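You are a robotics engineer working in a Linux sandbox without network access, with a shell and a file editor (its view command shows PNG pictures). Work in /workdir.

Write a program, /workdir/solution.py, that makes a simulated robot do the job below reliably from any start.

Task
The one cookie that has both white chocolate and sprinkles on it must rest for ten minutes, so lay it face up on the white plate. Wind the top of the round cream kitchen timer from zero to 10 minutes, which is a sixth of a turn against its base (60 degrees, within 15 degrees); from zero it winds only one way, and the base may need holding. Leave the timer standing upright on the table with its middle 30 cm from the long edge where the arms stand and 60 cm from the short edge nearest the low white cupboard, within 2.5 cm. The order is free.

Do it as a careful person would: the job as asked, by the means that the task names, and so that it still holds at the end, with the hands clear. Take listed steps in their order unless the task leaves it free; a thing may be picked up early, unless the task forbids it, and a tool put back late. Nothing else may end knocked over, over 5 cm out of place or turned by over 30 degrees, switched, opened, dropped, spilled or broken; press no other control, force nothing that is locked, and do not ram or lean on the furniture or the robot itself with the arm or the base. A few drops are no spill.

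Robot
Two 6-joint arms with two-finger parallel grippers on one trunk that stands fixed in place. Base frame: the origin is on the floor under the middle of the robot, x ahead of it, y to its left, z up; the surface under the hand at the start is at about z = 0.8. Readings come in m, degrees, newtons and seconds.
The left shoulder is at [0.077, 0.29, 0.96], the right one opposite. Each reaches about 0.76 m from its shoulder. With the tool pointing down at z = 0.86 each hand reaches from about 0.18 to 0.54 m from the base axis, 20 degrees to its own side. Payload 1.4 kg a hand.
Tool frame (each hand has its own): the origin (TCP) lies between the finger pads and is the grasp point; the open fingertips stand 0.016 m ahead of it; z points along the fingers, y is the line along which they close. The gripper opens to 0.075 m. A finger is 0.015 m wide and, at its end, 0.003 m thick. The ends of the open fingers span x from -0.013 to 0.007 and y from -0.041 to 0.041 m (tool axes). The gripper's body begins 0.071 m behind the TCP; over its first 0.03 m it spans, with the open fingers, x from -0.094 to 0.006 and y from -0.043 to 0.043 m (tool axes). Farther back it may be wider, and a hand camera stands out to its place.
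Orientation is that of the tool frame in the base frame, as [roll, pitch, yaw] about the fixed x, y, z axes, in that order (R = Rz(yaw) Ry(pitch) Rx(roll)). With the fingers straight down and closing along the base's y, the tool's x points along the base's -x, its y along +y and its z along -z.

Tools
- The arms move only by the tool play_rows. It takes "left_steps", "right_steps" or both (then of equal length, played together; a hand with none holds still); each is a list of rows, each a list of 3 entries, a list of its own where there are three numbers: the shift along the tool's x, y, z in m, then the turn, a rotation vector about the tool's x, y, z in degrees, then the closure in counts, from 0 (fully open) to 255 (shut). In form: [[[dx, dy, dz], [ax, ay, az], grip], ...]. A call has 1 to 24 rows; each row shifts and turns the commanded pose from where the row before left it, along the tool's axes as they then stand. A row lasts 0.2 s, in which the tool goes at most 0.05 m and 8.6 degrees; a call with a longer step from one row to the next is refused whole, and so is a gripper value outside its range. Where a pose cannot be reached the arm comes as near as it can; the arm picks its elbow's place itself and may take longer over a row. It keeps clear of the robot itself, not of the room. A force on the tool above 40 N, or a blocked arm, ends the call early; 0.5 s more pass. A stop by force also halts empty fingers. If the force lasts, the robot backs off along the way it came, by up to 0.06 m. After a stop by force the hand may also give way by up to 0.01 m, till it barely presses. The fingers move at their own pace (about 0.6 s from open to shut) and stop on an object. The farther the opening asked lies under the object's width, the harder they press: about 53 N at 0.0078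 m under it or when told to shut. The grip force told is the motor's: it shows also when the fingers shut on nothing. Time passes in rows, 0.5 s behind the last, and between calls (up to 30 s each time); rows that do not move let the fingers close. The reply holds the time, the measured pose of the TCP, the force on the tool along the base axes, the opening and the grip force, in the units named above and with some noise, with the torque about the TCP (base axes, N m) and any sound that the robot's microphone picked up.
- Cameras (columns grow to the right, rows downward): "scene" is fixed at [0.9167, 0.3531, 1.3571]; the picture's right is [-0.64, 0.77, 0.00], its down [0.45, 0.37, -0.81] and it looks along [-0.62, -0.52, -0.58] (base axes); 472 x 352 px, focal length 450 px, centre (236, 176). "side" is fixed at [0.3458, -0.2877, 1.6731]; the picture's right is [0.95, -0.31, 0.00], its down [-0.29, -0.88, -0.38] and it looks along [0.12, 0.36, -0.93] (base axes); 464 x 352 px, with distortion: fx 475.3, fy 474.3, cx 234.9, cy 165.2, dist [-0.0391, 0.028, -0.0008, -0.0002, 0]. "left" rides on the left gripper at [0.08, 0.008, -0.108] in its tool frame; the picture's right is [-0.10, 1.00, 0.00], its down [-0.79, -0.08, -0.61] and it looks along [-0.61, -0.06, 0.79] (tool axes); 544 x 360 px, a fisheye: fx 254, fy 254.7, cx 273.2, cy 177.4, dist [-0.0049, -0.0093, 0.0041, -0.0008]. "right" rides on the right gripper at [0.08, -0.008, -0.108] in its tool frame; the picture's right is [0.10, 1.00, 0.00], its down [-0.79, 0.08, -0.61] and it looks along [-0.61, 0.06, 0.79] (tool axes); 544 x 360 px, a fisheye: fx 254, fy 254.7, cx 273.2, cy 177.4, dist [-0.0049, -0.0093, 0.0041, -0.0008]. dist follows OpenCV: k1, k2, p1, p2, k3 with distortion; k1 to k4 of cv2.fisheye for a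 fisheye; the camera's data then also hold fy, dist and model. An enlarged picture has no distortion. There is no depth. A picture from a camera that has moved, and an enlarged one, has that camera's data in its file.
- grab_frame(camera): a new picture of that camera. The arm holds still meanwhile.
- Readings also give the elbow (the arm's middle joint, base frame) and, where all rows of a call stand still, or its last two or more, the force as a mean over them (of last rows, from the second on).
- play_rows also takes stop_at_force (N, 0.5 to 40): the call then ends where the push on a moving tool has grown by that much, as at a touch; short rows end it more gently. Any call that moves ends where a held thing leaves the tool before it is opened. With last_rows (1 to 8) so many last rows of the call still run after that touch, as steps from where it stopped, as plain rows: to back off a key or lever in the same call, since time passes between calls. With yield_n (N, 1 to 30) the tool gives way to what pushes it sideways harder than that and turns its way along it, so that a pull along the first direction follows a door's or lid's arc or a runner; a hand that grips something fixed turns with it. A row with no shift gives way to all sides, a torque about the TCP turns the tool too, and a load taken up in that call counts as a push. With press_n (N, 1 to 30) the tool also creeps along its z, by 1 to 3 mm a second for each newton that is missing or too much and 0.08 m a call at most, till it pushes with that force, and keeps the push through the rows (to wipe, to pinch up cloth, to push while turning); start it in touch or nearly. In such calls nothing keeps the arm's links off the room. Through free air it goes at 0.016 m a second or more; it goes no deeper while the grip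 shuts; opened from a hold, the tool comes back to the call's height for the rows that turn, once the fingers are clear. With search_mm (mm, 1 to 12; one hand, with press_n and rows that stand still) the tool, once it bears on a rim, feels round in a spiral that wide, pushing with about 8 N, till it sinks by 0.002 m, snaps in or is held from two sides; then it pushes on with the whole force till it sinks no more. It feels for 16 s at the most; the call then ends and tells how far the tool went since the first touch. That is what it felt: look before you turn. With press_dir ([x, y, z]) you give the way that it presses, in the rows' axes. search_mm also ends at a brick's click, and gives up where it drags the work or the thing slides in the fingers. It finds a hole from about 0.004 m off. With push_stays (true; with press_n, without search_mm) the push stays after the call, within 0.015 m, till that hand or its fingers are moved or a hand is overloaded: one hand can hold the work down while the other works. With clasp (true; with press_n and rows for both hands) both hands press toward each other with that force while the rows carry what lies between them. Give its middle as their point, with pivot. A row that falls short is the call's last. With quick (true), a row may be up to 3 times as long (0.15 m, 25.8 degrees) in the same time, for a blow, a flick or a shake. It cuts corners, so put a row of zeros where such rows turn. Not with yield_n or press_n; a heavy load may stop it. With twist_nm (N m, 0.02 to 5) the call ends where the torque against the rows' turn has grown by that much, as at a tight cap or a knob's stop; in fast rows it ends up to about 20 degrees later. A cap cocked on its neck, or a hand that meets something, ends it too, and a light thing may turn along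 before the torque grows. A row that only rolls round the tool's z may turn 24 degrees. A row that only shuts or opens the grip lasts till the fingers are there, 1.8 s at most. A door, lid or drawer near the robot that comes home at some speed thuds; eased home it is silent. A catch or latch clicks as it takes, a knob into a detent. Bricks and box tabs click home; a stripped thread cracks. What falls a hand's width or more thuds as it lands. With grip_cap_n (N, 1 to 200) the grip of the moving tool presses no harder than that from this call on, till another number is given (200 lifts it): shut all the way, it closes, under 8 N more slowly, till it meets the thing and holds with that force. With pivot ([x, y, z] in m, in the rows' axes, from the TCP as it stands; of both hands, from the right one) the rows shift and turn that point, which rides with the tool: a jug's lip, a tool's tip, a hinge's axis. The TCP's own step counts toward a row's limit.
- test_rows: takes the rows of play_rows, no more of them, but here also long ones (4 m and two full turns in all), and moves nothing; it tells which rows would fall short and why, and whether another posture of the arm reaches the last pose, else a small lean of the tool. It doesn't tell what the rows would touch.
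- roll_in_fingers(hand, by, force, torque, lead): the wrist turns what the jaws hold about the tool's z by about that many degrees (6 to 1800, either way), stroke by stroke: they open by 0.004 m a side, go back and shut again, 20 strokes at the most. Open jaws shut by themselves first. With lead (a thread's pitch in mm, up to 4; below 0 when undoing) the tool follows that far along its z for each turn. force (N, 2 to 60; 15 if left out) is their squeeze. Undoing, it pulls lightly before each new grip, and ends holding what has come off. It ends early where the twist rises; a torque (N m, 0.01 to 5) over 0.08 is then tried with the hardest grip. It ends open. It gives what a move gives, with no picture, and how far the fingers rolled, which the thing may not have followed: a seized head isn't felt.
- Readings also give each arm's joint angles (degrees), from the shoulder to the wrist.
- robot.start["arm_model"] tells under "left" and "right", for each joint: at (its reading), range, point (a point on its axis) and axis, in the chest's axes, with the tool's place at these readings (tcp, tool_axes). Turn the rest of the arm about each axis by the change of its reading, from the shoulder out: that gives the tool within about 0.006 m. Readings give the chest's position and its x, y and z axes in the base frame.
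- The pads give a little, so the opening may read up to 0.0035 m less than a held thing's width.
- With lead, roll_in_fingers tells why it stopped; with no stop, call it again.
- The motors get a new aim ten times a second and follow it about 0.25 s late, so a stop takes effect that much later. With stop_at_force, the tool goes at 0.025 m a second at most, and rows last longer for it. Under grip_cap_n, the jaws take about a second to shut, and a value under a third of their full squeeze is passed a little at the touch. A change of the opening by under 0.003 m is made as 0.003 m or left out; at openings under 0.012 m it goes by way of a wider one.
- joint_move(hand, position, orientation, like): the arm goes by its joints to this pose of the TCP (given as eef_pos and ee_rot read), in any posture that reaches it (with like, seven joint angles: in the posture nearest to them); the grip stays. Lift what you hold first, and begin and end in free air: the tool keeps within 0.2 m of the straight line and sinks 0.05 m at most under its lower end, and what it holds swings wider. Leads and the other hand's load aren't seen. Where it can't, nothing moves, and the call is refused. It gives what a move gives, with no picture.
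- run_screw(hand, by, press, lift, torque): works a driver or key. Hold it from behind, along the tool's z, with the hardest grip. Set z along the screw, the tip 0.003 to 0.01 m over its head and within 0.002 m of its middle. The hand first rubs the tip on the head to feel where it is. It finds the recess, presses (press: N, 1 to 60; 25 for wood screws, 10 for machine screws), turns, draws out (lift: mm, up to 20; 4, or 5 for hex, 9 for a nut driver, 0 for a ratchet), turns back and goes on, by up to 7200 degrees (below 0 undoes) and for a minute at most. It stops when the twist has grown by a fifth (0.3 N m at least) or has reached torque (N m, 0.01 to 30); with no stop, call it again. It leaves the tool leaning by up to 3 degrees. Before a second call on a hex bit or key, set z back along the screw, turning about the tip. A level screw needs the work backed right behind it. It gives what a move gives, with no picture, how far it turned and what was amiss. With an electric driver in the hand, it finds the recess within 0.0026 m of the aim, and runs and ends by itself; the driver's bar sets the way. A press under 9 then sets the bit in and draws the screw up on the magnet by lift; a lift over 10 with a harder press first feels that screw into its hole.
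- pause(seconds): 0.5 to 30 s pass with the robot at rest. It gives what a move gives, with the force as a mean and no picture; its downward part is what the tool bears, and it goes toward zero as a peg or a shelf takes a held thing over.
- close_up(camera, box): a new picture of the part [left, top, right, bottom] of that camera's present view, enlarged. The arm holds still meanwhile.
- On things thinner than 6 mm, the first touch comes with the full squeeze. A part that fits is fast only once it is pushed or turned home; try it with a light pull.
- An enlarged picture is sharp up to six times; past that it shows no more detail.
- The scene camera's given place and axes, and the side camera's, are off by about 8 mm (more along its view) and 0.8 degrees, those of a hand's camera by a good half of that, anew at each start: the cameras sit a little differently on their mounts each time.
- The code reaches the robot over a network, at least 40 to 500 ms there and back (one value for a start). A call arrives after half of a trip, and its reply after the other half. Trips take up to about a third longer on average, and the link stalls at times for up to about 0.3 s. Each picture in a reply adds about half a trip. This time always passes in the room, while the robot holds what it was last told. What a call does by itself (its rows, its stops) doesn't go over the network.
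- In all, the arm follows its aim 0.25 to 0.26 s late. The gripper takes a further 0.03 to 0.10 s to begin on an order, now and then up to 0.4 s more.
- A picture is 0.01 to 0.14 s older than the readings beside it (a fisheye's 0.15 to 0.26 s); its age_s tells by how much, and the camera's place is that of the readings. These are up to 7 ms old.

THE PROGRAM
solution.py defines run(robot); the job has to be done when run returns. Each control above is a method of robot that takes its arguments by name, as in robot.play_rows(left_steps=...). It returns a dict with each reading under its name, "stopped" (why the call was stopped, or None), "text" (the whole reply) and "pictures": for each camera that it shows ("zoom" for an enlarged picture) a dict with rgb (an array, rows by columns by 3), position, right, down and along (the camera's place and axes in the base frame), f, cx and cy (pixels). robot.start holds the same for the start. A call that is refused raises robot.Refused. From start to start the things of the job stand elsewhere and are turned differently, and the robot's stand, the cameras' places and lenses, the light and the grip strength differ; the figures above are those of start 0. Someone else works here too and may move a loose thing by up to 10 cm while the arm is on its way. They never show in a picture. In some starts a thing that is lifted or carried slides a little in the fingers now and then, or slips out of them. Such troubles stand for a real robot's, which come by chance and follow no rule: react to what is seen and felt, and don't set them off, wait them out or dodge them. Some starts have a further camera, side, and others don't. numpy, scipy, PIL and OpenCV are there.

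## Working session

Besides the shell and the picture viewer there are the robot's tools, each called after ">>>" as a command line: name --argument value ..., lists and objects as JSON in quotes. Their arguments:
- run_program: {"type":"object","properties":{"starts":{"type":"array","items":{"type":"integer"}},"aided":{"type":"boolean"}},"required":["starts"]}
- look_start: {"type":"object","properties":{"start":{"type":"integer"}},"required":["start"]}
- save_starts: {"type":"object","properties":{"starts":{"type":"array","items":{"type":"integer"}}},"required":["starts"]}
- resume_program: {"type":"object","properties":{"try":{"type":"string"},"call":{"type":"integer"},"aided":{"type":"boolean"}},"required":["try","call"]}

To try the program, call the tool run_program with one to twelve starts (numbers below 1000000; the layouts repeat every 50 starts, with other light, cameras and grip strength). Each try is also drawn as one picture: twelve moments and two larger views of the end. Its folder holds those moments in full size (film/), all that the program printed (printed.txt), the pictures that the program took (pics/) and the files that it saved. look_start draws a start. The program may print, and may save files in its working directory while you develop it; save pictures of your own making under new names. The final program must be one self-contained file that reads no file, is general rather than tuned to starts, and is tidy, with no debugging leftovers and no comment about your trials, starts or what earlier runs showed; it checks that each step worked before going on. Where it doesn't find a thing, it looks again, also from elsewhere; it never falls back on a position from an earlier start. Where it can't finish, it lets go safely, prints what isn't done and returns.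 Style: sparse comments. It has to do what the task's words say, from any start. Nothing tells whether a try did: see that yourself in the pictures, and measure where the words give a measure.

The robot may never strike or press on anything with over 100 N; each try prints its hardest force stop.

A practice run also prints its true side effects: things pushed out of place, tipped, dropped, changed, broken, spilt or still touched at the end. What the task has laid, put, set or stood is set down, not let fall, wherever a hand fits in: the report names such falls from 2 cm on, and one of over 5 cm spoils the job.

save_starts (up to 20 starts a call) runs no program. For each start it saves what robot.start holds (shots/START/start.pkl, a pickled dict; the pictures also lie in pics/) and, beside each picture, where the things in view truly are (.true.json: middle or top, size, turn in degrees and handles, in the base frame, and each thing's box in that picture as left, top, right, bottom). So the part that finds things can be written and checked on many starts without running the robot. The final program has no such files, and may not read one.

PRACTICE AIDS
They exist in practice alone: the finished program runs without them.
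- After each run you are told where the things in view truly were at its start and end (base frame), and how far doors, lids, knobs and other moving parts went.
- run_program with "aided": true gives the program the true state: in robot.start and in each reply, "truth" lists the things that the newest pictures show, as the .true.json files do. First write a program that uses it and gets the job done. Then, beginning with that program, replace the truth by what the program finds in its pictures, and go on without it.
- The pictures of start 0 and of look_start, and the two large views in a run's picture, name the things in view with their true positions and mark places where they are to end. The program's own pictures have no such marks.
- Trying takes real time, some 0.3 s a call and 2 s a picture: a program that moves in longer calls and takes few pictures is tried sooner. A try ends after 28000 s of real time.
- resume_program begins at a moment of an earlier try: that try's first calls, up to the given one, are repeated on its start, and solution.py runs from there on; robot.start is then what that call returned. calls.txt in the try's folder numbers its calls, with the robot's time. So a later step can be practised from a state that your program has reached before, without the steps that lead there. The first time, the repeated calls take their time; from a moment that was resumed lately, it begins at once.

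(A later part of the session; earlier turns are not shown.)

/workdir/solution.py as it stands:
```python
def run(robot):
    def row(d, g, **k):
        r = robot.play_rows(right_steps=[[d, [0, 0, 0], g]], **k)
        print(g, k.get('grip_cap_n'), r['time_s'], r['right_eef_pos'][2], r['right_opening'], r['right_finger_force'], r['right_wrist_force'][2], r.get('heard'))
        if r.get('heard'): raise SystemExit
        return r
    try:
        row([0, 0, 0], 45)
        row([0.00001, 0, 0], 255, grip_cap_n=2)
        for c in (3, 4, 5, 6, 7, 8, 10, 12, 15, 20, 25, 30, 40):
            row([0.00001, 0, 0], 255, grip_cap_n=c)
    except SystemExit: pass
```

```bash
cd /workdir; ls . src dev runs; wc -l src/*; cat dev/mk.sh; cat src/a_base.py src/b_reg.py
```

```text
.:
dev
pics
runs
shots
solution.py
src
start0
view

dev:
arm0.py
base.py
ds.py
e1.py
e2.py
e2b.py
e3.py
e4.py
e5.py
fitbox.py
ld.py
mk.sh
mont.py
rec.py
reg.py
t_cal.py
t_cmd.py
t_f1.py
t_f2.py
t_f3.py
t_j.py
t_j2.py
t_reach.py
t_reg.py
trace.py
truth.py
v1.py
v2.py
v3.py
v4.py
x1.py

runs:
003_start0
004_start0
004_start1
004_start7
005_start20
006_start20
007_start10
008_start18
009_start10
010_start18
011_start10
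012_start10
012_start14
012_start2
012_start23
012_start27
012_start4
012_start5
012_start6
012_start8
012_start9
013_start0
014_start0
015_start0
016_start0
017_start0

src:
a_base.py
b_reg.py
c_find.py
d_arm.py
e_job.py
  110 src/a_base.py
  113 src/b_reg.py
  189 src/c_find.py
  193 src/d_arm.py
  395 src/e_job.py
 1000 total
cd /workdir; cat src/a_base.py src/b_reg.py src/c_find.py src/d_arm.py src/e_job.py > solution.py
[ "$1" = final ] || cat dev/trace.py >> solution.py
for f in "$@"; do [ -f "dev/$f.py" ] && cat "dev/$f.py" >> solution.py; done
python -c "import ast;ast.parse(open('/workdir/solution.py').read())"
"""Lays the sprinkled cookie on the plate, stands the timer at its place and winds it to ten minutes."""
import contextlib
import copy
import itertools
import math

import cv2
import numpy as np
from scipy.optimize import least_squares, minimize
from scipy.spatial.transform import Rotation

UP = np.array([0.0, 0.0, 1.0])
TABLE_Z = 0.8
CELL = 0.0015


def unit(v):
    return v / np.linalg.norm(v, axis=-1, keepdims=True)


def turn(rotvec):
    return Rotation.from_rotvec(rotvec).as_matrix()


def rotvec(R):
    return Rotation.from_matrix(R).as_rotvec()


def wrap(degrees):
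    return (degrees + 180) % 360 - 180


def toward(degrees):
    a = np.radians(degrees)
    return np.stack([np.cos(a), np.sin(a), np.zeros_like(a)], -1)


def azimuth(v):
    return np.degrees(np.arctan2(v[..., 1], v[..., 0]))


def apart(a, b):
    return np.linalg.norm((a - b)[..., :2], axis=-1)


def blur(image, sigma):
    return cv2.GaussianBlur(image, (0, 0), sigma)


def grid(x0, x1, y0, y1, step, z):
    x, y = np.meshgrid(np.arange(x0, x1, step), np.arange(y0, y1, step), indexing='ij')
    return np.stack([x, y, np.full_like(x, z)], -1)


def tool_axes(heading, tilt):
    """Fingers closing level, leaning from straight down toward the heading (degrees)."""
    return Rotation.from_euler('yz', [-tilt, heading], degrees=True).as_matrix() @ np.diag([-1.0, 1.0, -1.0])


class View:
    """A picture with its camera. `clear` is 1 where the robot does not hide the room."""

    def __init__(self, pic, camera):
        self.camera, self.rgb = camera, pic['rgb']
        self.clear = np.ones(self.rgb.shape[:2], np.float32)
        self.pos = np.array(pic['position'], float)
        self.pivot = self.pos
        u, _, vt = np.linalg.svd(np.array([pic['right'], pic['down'], pic['along']], float).T)
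        self.R = self.given_R = u @ vt
        self.f = np.array([pic['f'], pic.get('fy', pic['f'])], float)
        self.centre = np.array([pic['cx'], pic['cy']]) - 0.5
        self.model = pic.get('model')
        self.dist = np.array(pic.get('dist', []), float)

    def moved(self, error):
        """The view turned by error[:3] about its pivot and shifted by error[3:]."""
        view, Q = copy.copy(self), turn(error[:3])
        view.R, view.pivot = Q @ self.R, self.pivot + error[3:]
        view.pos = view.pivot + Q @ (self.pos - self.pivot)
        return view

    def project(self, points):
        q = (points - self.pos) @ self.R
        r = np.maximum(np.hypot(q[..., 0], q[..., 1]), 1e-9)
        angle = np.arctan2(r, q[..., 2])
        if self.model == 'fisheye':
            ok, out = angle < 1.1, angle * np.polyval(np.r_[self.dist[::-1], 1], angle ** 2)
        else:
            ok, out = angle < 0.9, np.tan(np.minimum(angle, 0.9))
            if self.model:
                out = out * np.polyval(np.r_[self.dist[[4, 1, 0]], 1], out ** 2)
        return np.where(ok[..., None], q[..., :2] * (out / r)[..., None] * self.f + self.centre, -1e4)

    def sample(self, points, image):
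        """The image's values at these points of the room, and how far each is in clear view."""
        px = self.project(points).astype(np.float32)
        flat = px.reshape(-1, px.shape[-2], 2)
        values = cv2.remap(image, flat, None, cv2.INTER_LINEAR, borderMode=cv2.BORDER_REPLICATE)
        seen = cv2.remap(self.clear, flat, None, cv2.INTER_LINEAR) > 0.99
        return values.reshape(px.shape[:-1] + image.shape[2:]), seen.reshape(px.shape[:-1])

    def land(self, rays):
        """Where rays, given in the camera's axes, meet the table."""
        d = rays @ self.R.T
        return self.pos + d * ((TABLE_Z - self.pos[2]) / np.minimum(d[:, 2], -1e-3))[:, None]

    def blurriness(self, points):
        """The length of a pixel on a level surface at these points."""
        ray = points - self.pos
        return (ray ** 2).sum(-1) / (abs(ray[..., 2]) * self.f[0] + 1e-6)


# The arms and cameras are read some degrees wrong, so pictures are tied together by the table's grain.

SHEET = grid(0.10, 0.92, -0.60, 0.60, CELL, TABLE_Z)


def grain(view):
    """The table top's fine pattern as seen from straight above, and a weight for each cell."""
    shade, seen = view.sample(SHEET, np.log(view.rgb[..., 1:].astype(np.float32).mean(-1) + 8))
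    coarse = view.blurriness(SHEET)
    mask = (seen & (coarse < 0.006)).astype(np.float32)

    def smooth(image, sigma):
        return blur(image * mask, sigma) / (blur(mask, sigma) + 1e-4)

    fine = smooth(shade, 0.9) - smooth(shade, 4)
    fine /= np.sqrt(smooth(fine ** 2, 5)) + 0.003
    return fine * mask, mask / (1 + (coarse / CELL) ** 2).astype(np.float32)


def match_patches(a, b, reach, stride=20):
    """Places that look alike in two grains: the points in a, those in b, and how firmly each pair holds."""
    half = np.array([14, 24])
    shared = np.ones(SHEET.shape[:2], bool)
    for _, weight in (a, b):
        shared &= cv2.blur((weight > 0).astype(np.float32), (49, 29)) > 0.8
    found = []
    for i, j in itertools.product(*(range(h + reach, n - h - reach, stride) for h, n in zip(half, shared.shape))):
        if not shared[i, j]:
            continue
        (i0, j0), (i1, j1) = (i, j) - half, (i, j) + half + 1
        score = cv2.matchTemplate(b[0][i0 - reach:i1 + reach, j0 - reach:j1 + reach], a[0][i0:i1, j0:j1],
                                  cv2.TM_CCOEFF_NORMED)
        u, v = np.unravel_index(score.argmax(), score.shape)
        if score[u, v] < 0.45 or min(u, v) == 0 or max(u, v) == 2 * reach:
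            continue
        w = score[u - 1:u + 2, v - 1:v + 2].astype(float)
        cross = (w[0, 2] + w[2, 0] - w[2, 2] - w[0, 0]) / 4
        curve = np.array([[2 * w[1, 1] - w[0, 1] - w[2, 1], cross], [cross, 2 * w[1, 1] - w[1, 0] - w[1, 2]]])
        if np.linalg.det(curve) > 1e-6:
            step = np.clip(np.linalg.solve(curve, [w[2, 1] - w[0, 1], w[1, 2] - w[1, 0]]) / 2, -1, 1)
            shift = np.r_[step + (u - reach, v - reach), 0] * CELL
            firmness = np.linalg.cholesky(curve / (1.05 - w[1, 1])).T * 3 / CELL
            found.append((SHEET[i, j], SHEET[i, j] + shift, firmness))
    return [np.array(column) for column in zip(*found)]


def rays_to(view, points):
    return (points - view.pos) @ view.R


def misfit(a, b, firmness):
    return np.einsum('nij,nj->ni', firmness, (a - b)[:, :2])


def tolerant(errors, scale):
    """Residuals whose squares sum to a Cauchy loss, so that false matches count for little."""
    size = (errors ** 2).sum(1) / scale ** 2 + 1e-12
    return (errors * np.sqrt(np.log1p(size) / size)[:, None]).ravel()


def register(view, pattern, error, reaches, spread):
    """The error of a view's pose that lays its grain on the pattern, and how many patches then agree."""
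    agree = 0
    for reach in reaches:
        now = view.moved(error)
        found = match_patches(grain(now), pattern, reach)
        if not found:
            break
        rays = rays_to(now, found[0])

        def errors(e):
            return misfit(view.moved(e).land(rays), *found[1:])

        for scale in (reach, reach / 3, 1):
            error = least_squares(lambda e: np.r_[tolerant(errors(e), scale), e / spread], error,
                                  x_scale=spread, ftol=1e-4).x
        agree = int((np.linalg.norm(errors(error), axis=1) < 2).sum())
    return error, agree


def spread_of(degrees, metres):
    return np.repeat([math.radians(degrees), metres], 3)


def adjust(views, errors, prior):
    """Refines the errors of all views at once, by the patches that any two of them share."""
    for reach in (12, 5):
        now = [v.moved(e) for v, e in zip(views, errors)]
        grains = [grain(v) for v in now]
        ties = []
        for i, j in itertools.combinations(range(len(views)), 2):
            found = match_patches(grains[i], grains[j], reach, 26)
            if found:
                ties.append((i, rays_to(now[i], found[0]), j, rays_to(now[j], found[1]), found[2]))
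        height = sum(v.pos[2] - TABLE_Z for v in now)

        def residuals(x, scale):
            x = x.reshape(-1, 6)
            posed = [v.moved(e) for v, e in zip(views, x)]
            gaps = np.concatenate([misfit(posed[i].land(a), posed[j].land(b), w) for i, a, j, b, w in ties])
            return np.r_[tolerant(gaps * height / sum(v.pos[2] - TABLE_Z for v in posed), scale), prior(x)]

        for scale in (reach / 3, 1) if ties else ():
            errors = least_squares(residuals, np.ravel(errors), args=(scale,), x_scale=0.01, ftol=1e-4).x.reshape(-1, 6)
    return errors


def mosaic(views):
    grains = [grain(v) for v in views]
    weight = sum(w for _, w in grains)
    return sum(g * w for g, w in grains) / (weight + 1e-6), weight
```

```bash
cd /workdir; cat src/c_find.py src/d_arm.py
```

```text
def logs(view):
    return np.log(view.rgb.astype(np.float32) + 12)


def paleness(view):
    """High on white and cream things, low on the wood, and much the same in light and shade."""
    return logs(view) @ np.float32([-1, 0, 1])


def pinkness(view):
    return logs(view) @ np.float32([1, -2, 1])


def table_edge(views, outward, span, depths):
    """The table's edge on this side, as (n, d) with n . p = d. The wood is more orange than what lies beyond."""
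    best = (0, None, None)
    for slant in np.arange(-3, 3.1, 0.5):
        n, along = toward(outward + slant), toward(outward + slant + 90)
        d = np.arange(*depths, CELL)
        points = d[:, None, None] * n + np.arange(*span, 0.004)[:, None] * along + TABLE_Z * UP
        steps = []
        for view in views:
            pale, seen = view.sample(points, paleness(view))
            seen &= view.blurriness(points) < 0.005
            steps.append(np.ma.array(pale[4:] - pale[:-4], mask=~(seen[4:] & seen[:-4])))
        steps = np.ma.hstack(steps)
        profile = np.where(steps.count(1) > 40, np.ma.median(steps, 1).filled(0), 0)
        first = np.argmax(profile > max(0.04, 0.3 * profile.max()))
        peak = first + profile[first:first + 6].argmax()
        best = max(best, (profile[peak], n, d[peak + 2]), key=lambda b: b[0])
    return best[1:] if best[0] > 0.04 else None


def radii(reach, step):
    k = np.arange(-round(reach / step), round(reach / step) + 1) * step
    return np.meshgrid(k, k, indexing='ij')


def mean_under(values, seen, shape):
    """The mean of the seen values under this shape about each cell; nan where too little is seen."""
    shape = shape.astype(np.float32) / shape.sum()
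    share = cv2.filter2D(seen.astype(np.float32), -1, shape, borderType=cv2.BORDER_CONSTANT)
    total = cv2.filter2D(values * seen, -1, shape, borderType=cv2.BORDER_CONSTANT)
    return np.where(share > 0.5, total / np.maximum(share, 0.5), np.nan)


def peaks(score, points, least, gap):
    score, found = np.nan_to_num(score, nan=-9.0), []
    while score.max() > least and len(found) < 10:
        point = points.reshape(-1, 3)[score.argmax()]
        found.append(np.r_[point[:2], TABLE_Z])
        score[apart(points, point) < gap] = -9
    return found


def pale_discs(view, area, radius, height, least):
    """Places where a disc of this size, at this height, is paler than all that lies round it."""
    step = radius / 14
    points = grid(*area, step, TABLE_Z + height)
    pale, seen = view.sample(points, paleness(view))
    x, y = radii(radius * 1.4, step)
    r, angle = np.hypot(x, y) / radius, np.degrees(np.arctan2(y, x))
    steps = []
    for way in range(0, 360, 45):
        sector = abs(wrap(angle - way)) < 30
        steps.append(mean_under(pale, seen, sector & (r > 0.6) & (r < 0.98))
                     - mean_under(pale, seen, sector & (r > 1.02) & (r < 1.4)))
    steps = np.sort(np.nan_to_num(steps), 0)
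    return peaks(steps[1:6].mean(0), points, least, radius)


def scale_print():
    """The dial's scale, unrolled: rows of 0.5 mm from the top down, a column to each degree."""
    fine = np.zeros((200, 1440), np.float32)

    def row(height):
        return round((SCALE_TOP - height) * 1e4)

    fine[row(0.035):row(0.0338)] = 0.7
    for minute in range(60):
        fine[row(0.039 if minute % 5 else 0.0428):row(0.035), 24 * minute + 58 - 1440:][:, :4] = 0.7
    for minute in (0, 10, 20, 40, 50):
        text = cv2.putText(np.zeros((80, 140), np.uint8), str(minute), (10, 65), cv2.FONT_HERSHEY_SIMPLEX, 2, 255, 9)
        x, y, w, h = cv2.boundingRect(text)
        half = 15 * len(str(minute))
        glyphs = cv2.resize(text[y:y + h, x:x + w], (2 * half, 52), interpolation=cv2.INTER_AREA)
        fine[row(0.0489):row(0.0437), 24 * minute + 60 - half:][:, :2 * half] = glyphs / 255
    fine = np.roll(fine, -58, 1)
    return blur(np.tile(cv2.resize(fine, (360, 40), interpolation=cv2.INTER_AREA), 2), 0.6)[:, :480]


TIMER_RADIUS = 0.031
SCALE_TOP = 0.051
SCALE = scale_print()


def ink(view, point):
    """How much darker than its surroundings each pixel is, at the size of print on a thing at this point."""
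    per_mm = view.f[0] * 0.001 / np.linalg.norm(point - view.pos)
    grey = blur(view.rgb.astype(np.float32).mean(-1), 0.25 * per_mm)
    size = 2 * round(1.5 * per_mm) + 1
    paper = cv2.morphologyEx(grey, cv2.MORPH_CLOSE, cv2.getStructuringElement(cv2.MORPH_ELLIPSE, (size, size)))
    return np.sqrt(np.clip(1 - grey / (paper + 1), 0.01, 0.5))


def unroll(view, image, foot, angles, heights):
    return view.sample(foot + TIMER_RADIUS * toward(angles) + UP * heights[:, None, None], image)[0]


def slide(scale, strip):
    return cv2.matchTemplate(scale, strip, cv2.TM_CCOEFF_NORMED)[0] * (strip.std() > 0.01)


def fit_timer(view, guess, reach, height_doubt):
    """Lays the printed scale on the picture. Gives the likeness and the middle of the timer's foot."""
    marks = ink(view, guess)
    angles = azimuth(view.pos - guess) + np.arange(-52, 53)

    def likeness(foot, play=0):
        strip = unroll(view, marks, foot, angles, SCALE_TOP - 0.0005 * (np.arange(-play, 40 + play) + 0.5))
        return np.array([slide(SCALE, strip[k:k + 40]).max() for k in range(2 * play + 1)])

    def cost(foot):
        return 0.01 * ((foot[2] - TABLE_Z) / height_doubt) ** 2 - likeness(foot)[0]

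    def polish(foot):
        ray = unit(foot + UP * 0.04 - view.pos)
        foot = min((foot + ray * k for k in np.arange(-0.05, 0.05, 0.003)), key=cost)
        simplex = foot + np.array([0 * UP, ray * 0.003, across * 0.002, UP * 0.0005])
        return minimize(cost, foot, method='Nelder-Mead', options=dict(initial_simplex=simplex, xatol=2e-4, fatol=1e-3)).x

    ray = unit(guess + UP * 0.04 - view.pos)
    across = unit(np.cross(ray, UP))
    play = round((reach * abs(ray[2]) / np.linalg.norm(ray[:2]) + 2 * height_doubt) / 0.0005)
    trials = []
    for side in np.arange(-reach, reach + 1e-4, 0.002):
        scores = likeness(guess + across * side, play)
        trials.append((scores.max(), guess + across * side + UP * 0.0005 * (play - scores.argmax())))
    trials.sort(key=lambda trial: -trial[0])
    foot = min((polish(foot) for _, foot in trials[:3]), key=cost)
    return likeness(foot)[0], foot


def zero_likeness(view, foot):
    """For each whole degree of bearing, how well the numerals fit with their zero there."""
    first = round(azimuth(view.pos - foot)) - 60
    strip = unroll(view, ink(view, foot), foot, first + np.arange(121), SCALE_TOP - 0.0005 * (np.arange(30) + 0.5))
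    return slide(SCALE[:30], strip)[(first - np.arange(360)) % 360]


def find_mark(view, foot):
    """The bearing of the red mark on the timer's base, if this picture shows it."""
    angles = azimuth(view.pos - foot) + np.arange(-70, 71)
    red = unroll(view, logs(view) @ np.float32([1, -1, 0]), foot, angles, np.arange(0.026, 0.0315, 0.0005))
    red = np.median(red, 0)
    stripe = red[6:-6] - np.maximum(red[:-12], red[12:])
    if stripe.max() > 0.2:
        near = slice(max(stripe.argmax() - 4, 0), stripe.argmax() + 5)
        return wrap(np.average(angles[6:-6][near], weights=stripe[near].clip(0)))
    return None


def cookie_scores(view, area, step, floor):
    """For each place: how plainly it shows a round rim, a chocolate half, and sprinkles on that half."""
    points = grid(*area, step, floor + 0.002)
    colour, seen = view.sample(points, logs(view))
    colour = blur(colour, 0.0007 / step)
    slope = np.sqrt(sum((np.gradient(colour, step * 1000, axis=k) ** 2).sum(-1) for k in (0, 1)))
    edge = np.tanh(slope / 0.08)
    x, y = radii(0.05, step)
    ray = points.mean((0, 1)) - view.pos
    forward = unit(ray[:2])
    stretch = 1 + min(0.12 * np.linalg.norm(ray[:2]) / abs(ray[2]), 0.35)
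    r = np.hypot((x * forward[0] + y * forward[1]) / stretch, x * forward[1] - y * forward[0])
    rim = mean_under(edge, seen, abs(r - 0.0245) < 0.003) - mean_under(edge, seen, abs(r - 0.032) < 0.003)
    pale, seen = view.sample(points + UP * 0.0055, paleness(view))
    pink, _ = view.sample(points + UP * 0.0065, pinkness(view))
    topping = np.full(rim.shape, -9.0)
    for way in toward(np.arange(0, 360, 30)):
        ahead = x * way[0] + y * way[1]
        bare, dipped = (np.hypot(x, y) < 0.021) & (ahead < -0.002), (np.hypot(x, y) < 0.022) & (ahead > 0.007)
        heap = np.hypot(x - 0.014 * way[0], y - 0.014 * way[1]) < 0.007
        chocolate = mean_under(pale, seen, dipped & ~heap) - mean_under(pale, seen, bare)
        sprinkles = mean_under(pink, seen, heap) - mean_under(pink, seen, dipped & ~heap)
        golden = mean_under(pale, seen, abs(np.hypot(x, y) - 0.04) < 0.005) - mean_under(pale, seen, bare)
        topping = np.fmax(topping, np.minimum(np.minimum(chocolate, sprinkles * 1.5), golden * 2 + 0.1))
    return points, rim, topping


class Unfinished(Exception):
    """The job cannot go on."""


class Setback(Exception):
    """A step went wrong, and can be tried again after a new look."""


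FINGERTIPS = np.array([[0.005, -0.039, 0.016], [0.005, 0.039, 0.016]])

# The open hand as balls: x, y, z in the tool's frame and the radius, in mm.
HAND = np.array([(x, side * y, z, r) for side in (-1, 1) for x, y, z, r in (
    (-1, 39, 10, 7), (-6, 42, -4, 10), (-12, 48, -20, 15), (-15, 55, -48, 20), (-45, 52, -48, 22), (-80, 40, -68, 22),
    (-45, 15, -100, 45))] + [(-45, 0, -155, 35), (-110, 0, -180, 45), (40, 0, -110, 22), (85, 0, -126, 16)]) / 1000


def clearance(pos, R, things):
    """The least gap from the open hand to these cylinders (foot, radius, height), or from its camera to the table."""
    balls = pos + HAND[:, :3] @ R.T
    gaps = [np.hypot((apart(balls, foot) - radius).clip(0), (balls[:, 2] - TABLE_Z - height).clip(0)) - HAND[:, 3]
            for foot, radius, height in things]
    return np.min(gaps, initial=balls[-1, 2] - TABLE_Z - HAND[-1, 3])


class Arm:
    """Moves in true poses: the read ones, corrected by joint offsets that are learnt from the hand's pictures."""

    def __init__(self, robot, side):
        self.robot, self.side, self.sign = robot, side, 1 if side == 'left' else -1
        model, chest = robot.start['arm_model'][side], np.array(robot.start['chest position'])
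        points, axes = chest + model['point'], np.array(model['axis'])
        self.limits = np.array(model['range'])[[1, 3, 4, 5, 6]]
        self.foot, self.shoulder_out = np.r_[points[0, :2], points[1, 2]], apart(points[1], points[0])
        upper, fore = points[3] - points[1], points[4] - points[3]
        self.upper, self.fore = np.linalg.norm(upper), np.linalg.norm(fore)
        self.crook = model['at'][3] - math.degrees(math.acos(unit(upper) @ unit(fore)))
        wrist = points[6] + axes[6] * ((points[5] - points[6]) @ axes[6])
        self.link = np.linalg.norm(wrist - points[4])
        self.wrist = np.array(model['tool_axes']) @ (wrist - chest - model['tcp'])
        self.grip, self.mount, self.clear = 0, np.zeros(3), None
        self.samples, self.offsets, self.rest = [], np.zeros(6), np.zeros(6)
        self.read(robot.start)

    def read(self, reply):
        self.read_pos = np.array(reply[self.side + '_eef_pos'])
        self.read_R = Rotation.from_euler('xyz', reply[self.side + '_ee_rot'], degrees=True).as_matrix()
        self.opening = reply[self.side + '_opening']

    def posture(self, pos, R):
        """The degrees left to the nearest joint limit at this pose, and how each joint would turn and shift it."""
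        wrist = pos + R @ self.wrist
        out = toward(azimuth(wrist - self.foot))
        across, z = np.cross(UP, out), R[:, 2]
        pitch = math.atan2(-z[2], z @ out)
        shoulder = self.foot + out * self.shoulder_out
        knuckle = wrist - self.link * (math.cos(pitch) * out - math.sin(pitch) * UP)
        span = knuckle - shoulder
        cosine = (span @ span - self.upper ** 2 - self.fore ** 2) / (2 * self.upper * self.fore)
        bend = math.acos(np.clip(cosine, -1, 1))
        lean = math.atan2(span @ out, span[2]) - math.atan2(self.fore * math.sin(bend),
                                                            self.upper + self.fore * math.cos(bend))
        elbow = shoulder + self.upper * (math.sin(lean) * out + math.cos(lean) * UP)
        swivel = -math.sin(pitch) * out - math.cos(pitch) * UP
        roll = math.atan2(R[:, 0] @ np.cross(z, swivel), R[:, 0] @ swivel)
        angles = np.degrees([lean, bend, pitch - lean - bend, math.asin(z @ across), roll])
        angles += [0, self.crook, 90 - self.crook, 90, 0]
        room = min(*(angles - self.limits[:, 0]), *(self.limits[:, 1] - angles), math.degrees(bend) - 10)
        axes = np.array([UP, across, across, across, swivel, z])
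        levers = pos - np.array([self.foot, shoulder, elbow, knuckle, wrist, wrist])
        return room, np.hstack([axes, np.cross(axes, levers)]).T

    def room(self, pos, R):
        return self.posture(pos, R)[0]

    def levers(self):
        return self.posture(self.read_pos, self.read_R)[1]

    def learn(self, levers, error):
        self.samples.append((levers, error))
        self.offsets, rests = fit_offsets(self.samples)
        self.rest = rests[-1]

    def error(self):
        return self.levers() @ self.offsets + self.rest

    def pose(self):
        error = self.error()
        return self.read_pos + error[3:], turn(error[:3]) @ self.read_R

    def play(self, rows, **options):
        for first in range(0, len(rows), 24):
            reply = self.robot.play_rows(**{self.side + '_steps': rows[first:first + 24]}, **options)
            self.read(reply)
            if reply['stopped']:
                raise Setback(f'the {self.side} arm was stopped: {reply["stopped"]}')

    def move(self, pos, R, step=0.04, spin=7.0):
        """Adds the way from the present pose to the command, so a push that the hand exerts is kept."""
        error = self.posture(pos, R)[1] @ self.offsets + self.rest
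        shift, twist = pos - error[3:] - self.read_pos, rotvec(self.read_R.T @ turn(-error[:3]) @ R)
        n = math.ceil(max(3, np.linalg.norm(shift) / step, math.degrees(np.linalg.norm(twist)) / spin))
        self.play([[(shift / n @ self.read_R @ turn(twist * k / n)).tolist(), np.degrees(twist / n).tolist(), self.grip]
                   for k in range(n)])

    def settle(self, pos, R, within=0.002, **pace):
        """Moves there and makes up for what friction in the joints has held back."""
        for _ in range(4):
            now, now_R = self.pose()
            if np.linalg.norm(pos - now) < within and np.linalg.norm(rotvec(R @ now_R.T)) < within / 0.08:
                break
            self.move(pos, R, **pace)

    def shift(self, by, step=0.01):
        pos, R = self.pose()
        self.move(pos + by, R, step)

    def glide(self, pos, R):
        """Moves in short legs, each of which makes up for the sag of the last."""
        start, start_R = self.pose()
        twist = rotvec(R @ start_R.T)
        legs = math.ceil(max(apart(pos, start) / 0.06, np.linalg.norm(twist) / 0.6, 1))
        for part in np.arange(1, legs + 1) / legs:
            self.move(start + (pos - start) * part, turn(twist * part) @ start_R, 0.015, 6)

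    def touch_down(self, pos, R):
        """Lowers the hand till it is borne, which should be about at this pose, and takes the push off again."""
        held = 0.0
        for _ in range(12):
            before = self.pose()[0][2]
            self.move(np.r_[pos[:2], before - 0.007], R, 0.003)
            height = self.pose()[0][2]
            held = 0.0 if before - height > 0.005 else held + 0.007 - (before - height)
            if held > (0.008 if height < pos[2] + 0.004 else 0.022):
                return self.shift(UP * held)
        raise Setback(f'the {self.side} hand felt nothing under it')

    def close(self, force):
        self.grip = 255
        self.play([[[0, 0, 0], [0, 0, 0], self.grip]] * 4, grip_cap_n=force)

    def open(self):
        self.grip = 0
        self.play([[[0, 0, 0], [0, 0, 0], self.grip]] * 2)

    def park(self):
        """Goes up and back, out of the scene camera's way."""
        home = np.array([0.21, 0.38 * self.sign, 0.97])
        pos, R = self.pose()
        if pos[2] < TABLE_Z + 0.09:
            self.move(np.r_[pos[:2] - 0.03 * R[:2, 2], TABLE_Z + 0.11], R, 0.02)
        if np.linalg.norm(pos - home) > 0.04:
            self.move(home, tool_axes(0, 0))

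    def picture(self):
        view = View(self.robot.grab_frame(camera=self.side)['pictures'][self.side], self.side)
        view.pivot, view.tool, view.levers = self.read_pos, self.read_R, self.levers()
        return view if self.clear is None else self.mounted(view)

    def mounted(self, view):
        view.pos, view.clear = view.pos + view.tool @ self.mount, self.clear
        return view

    def find_mount(self, views):
        """Finds how the camera sits on the hand from the fingertips, which are dark in all its pictures."""
        view = views[0]
        red = np.max([v.rgb[..., 0] for v in views], 0)
        dark = (red < 0.6 * np.percentile(red[:len(red) // 2], 60)).astype(np.uint8)
        self.clear = cv2.erode(1 - dark, np.ones((7, 7))).astype(np.float32)
        tips = view.pivot + FINGERTIPS @ view.tool.T
        middle, level = view.project(tips).mean(0).astype(int)
        parts = cv2.connectedComponents(dark[level - 60:level + 100])[1]
        seen = []
        for left in (middle - 120, middle):
            part = parts[:, left:left + 120]
            rows, columns = np.nonzero(part == np.bincount(part[110:].ravel(), minlength=2)[1:].argmax() + 1)
            if len(rows):
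                seen.append([left + columns[rows <= rows.min() + 1].mean(), level - 60.5 + rows.min()])
        if len(seen) == 2:
            fit = least_squares(lambda m: np.r_[(view.project(tips - view.tool @ m) - seen).ravel(), m * 50],
                                np.zeros(3), x_scale=0.001)
            if fit.cost < 8:
                self.mount = fit.x


def fit_offsets(samples):
    """The joint offsets that best explain these errors of the tool's pose, and what they leave of each."""
    weight = 1 / spread_of(0.3, 0.002)
    rows = np.vstack([levers * weight[:, None] for levers, _ in samples] + [np.eye(6) / math.radians(3)])
    wanted = np.concatenate([error * weight for _, error in samples] + [np.zeros(6)])
    offsets = np.linalg.lstsq(rows, wanted, rcond=None)[0]
    return offsets, np.array([error - levers @ offsets for levers, error in samples])
```

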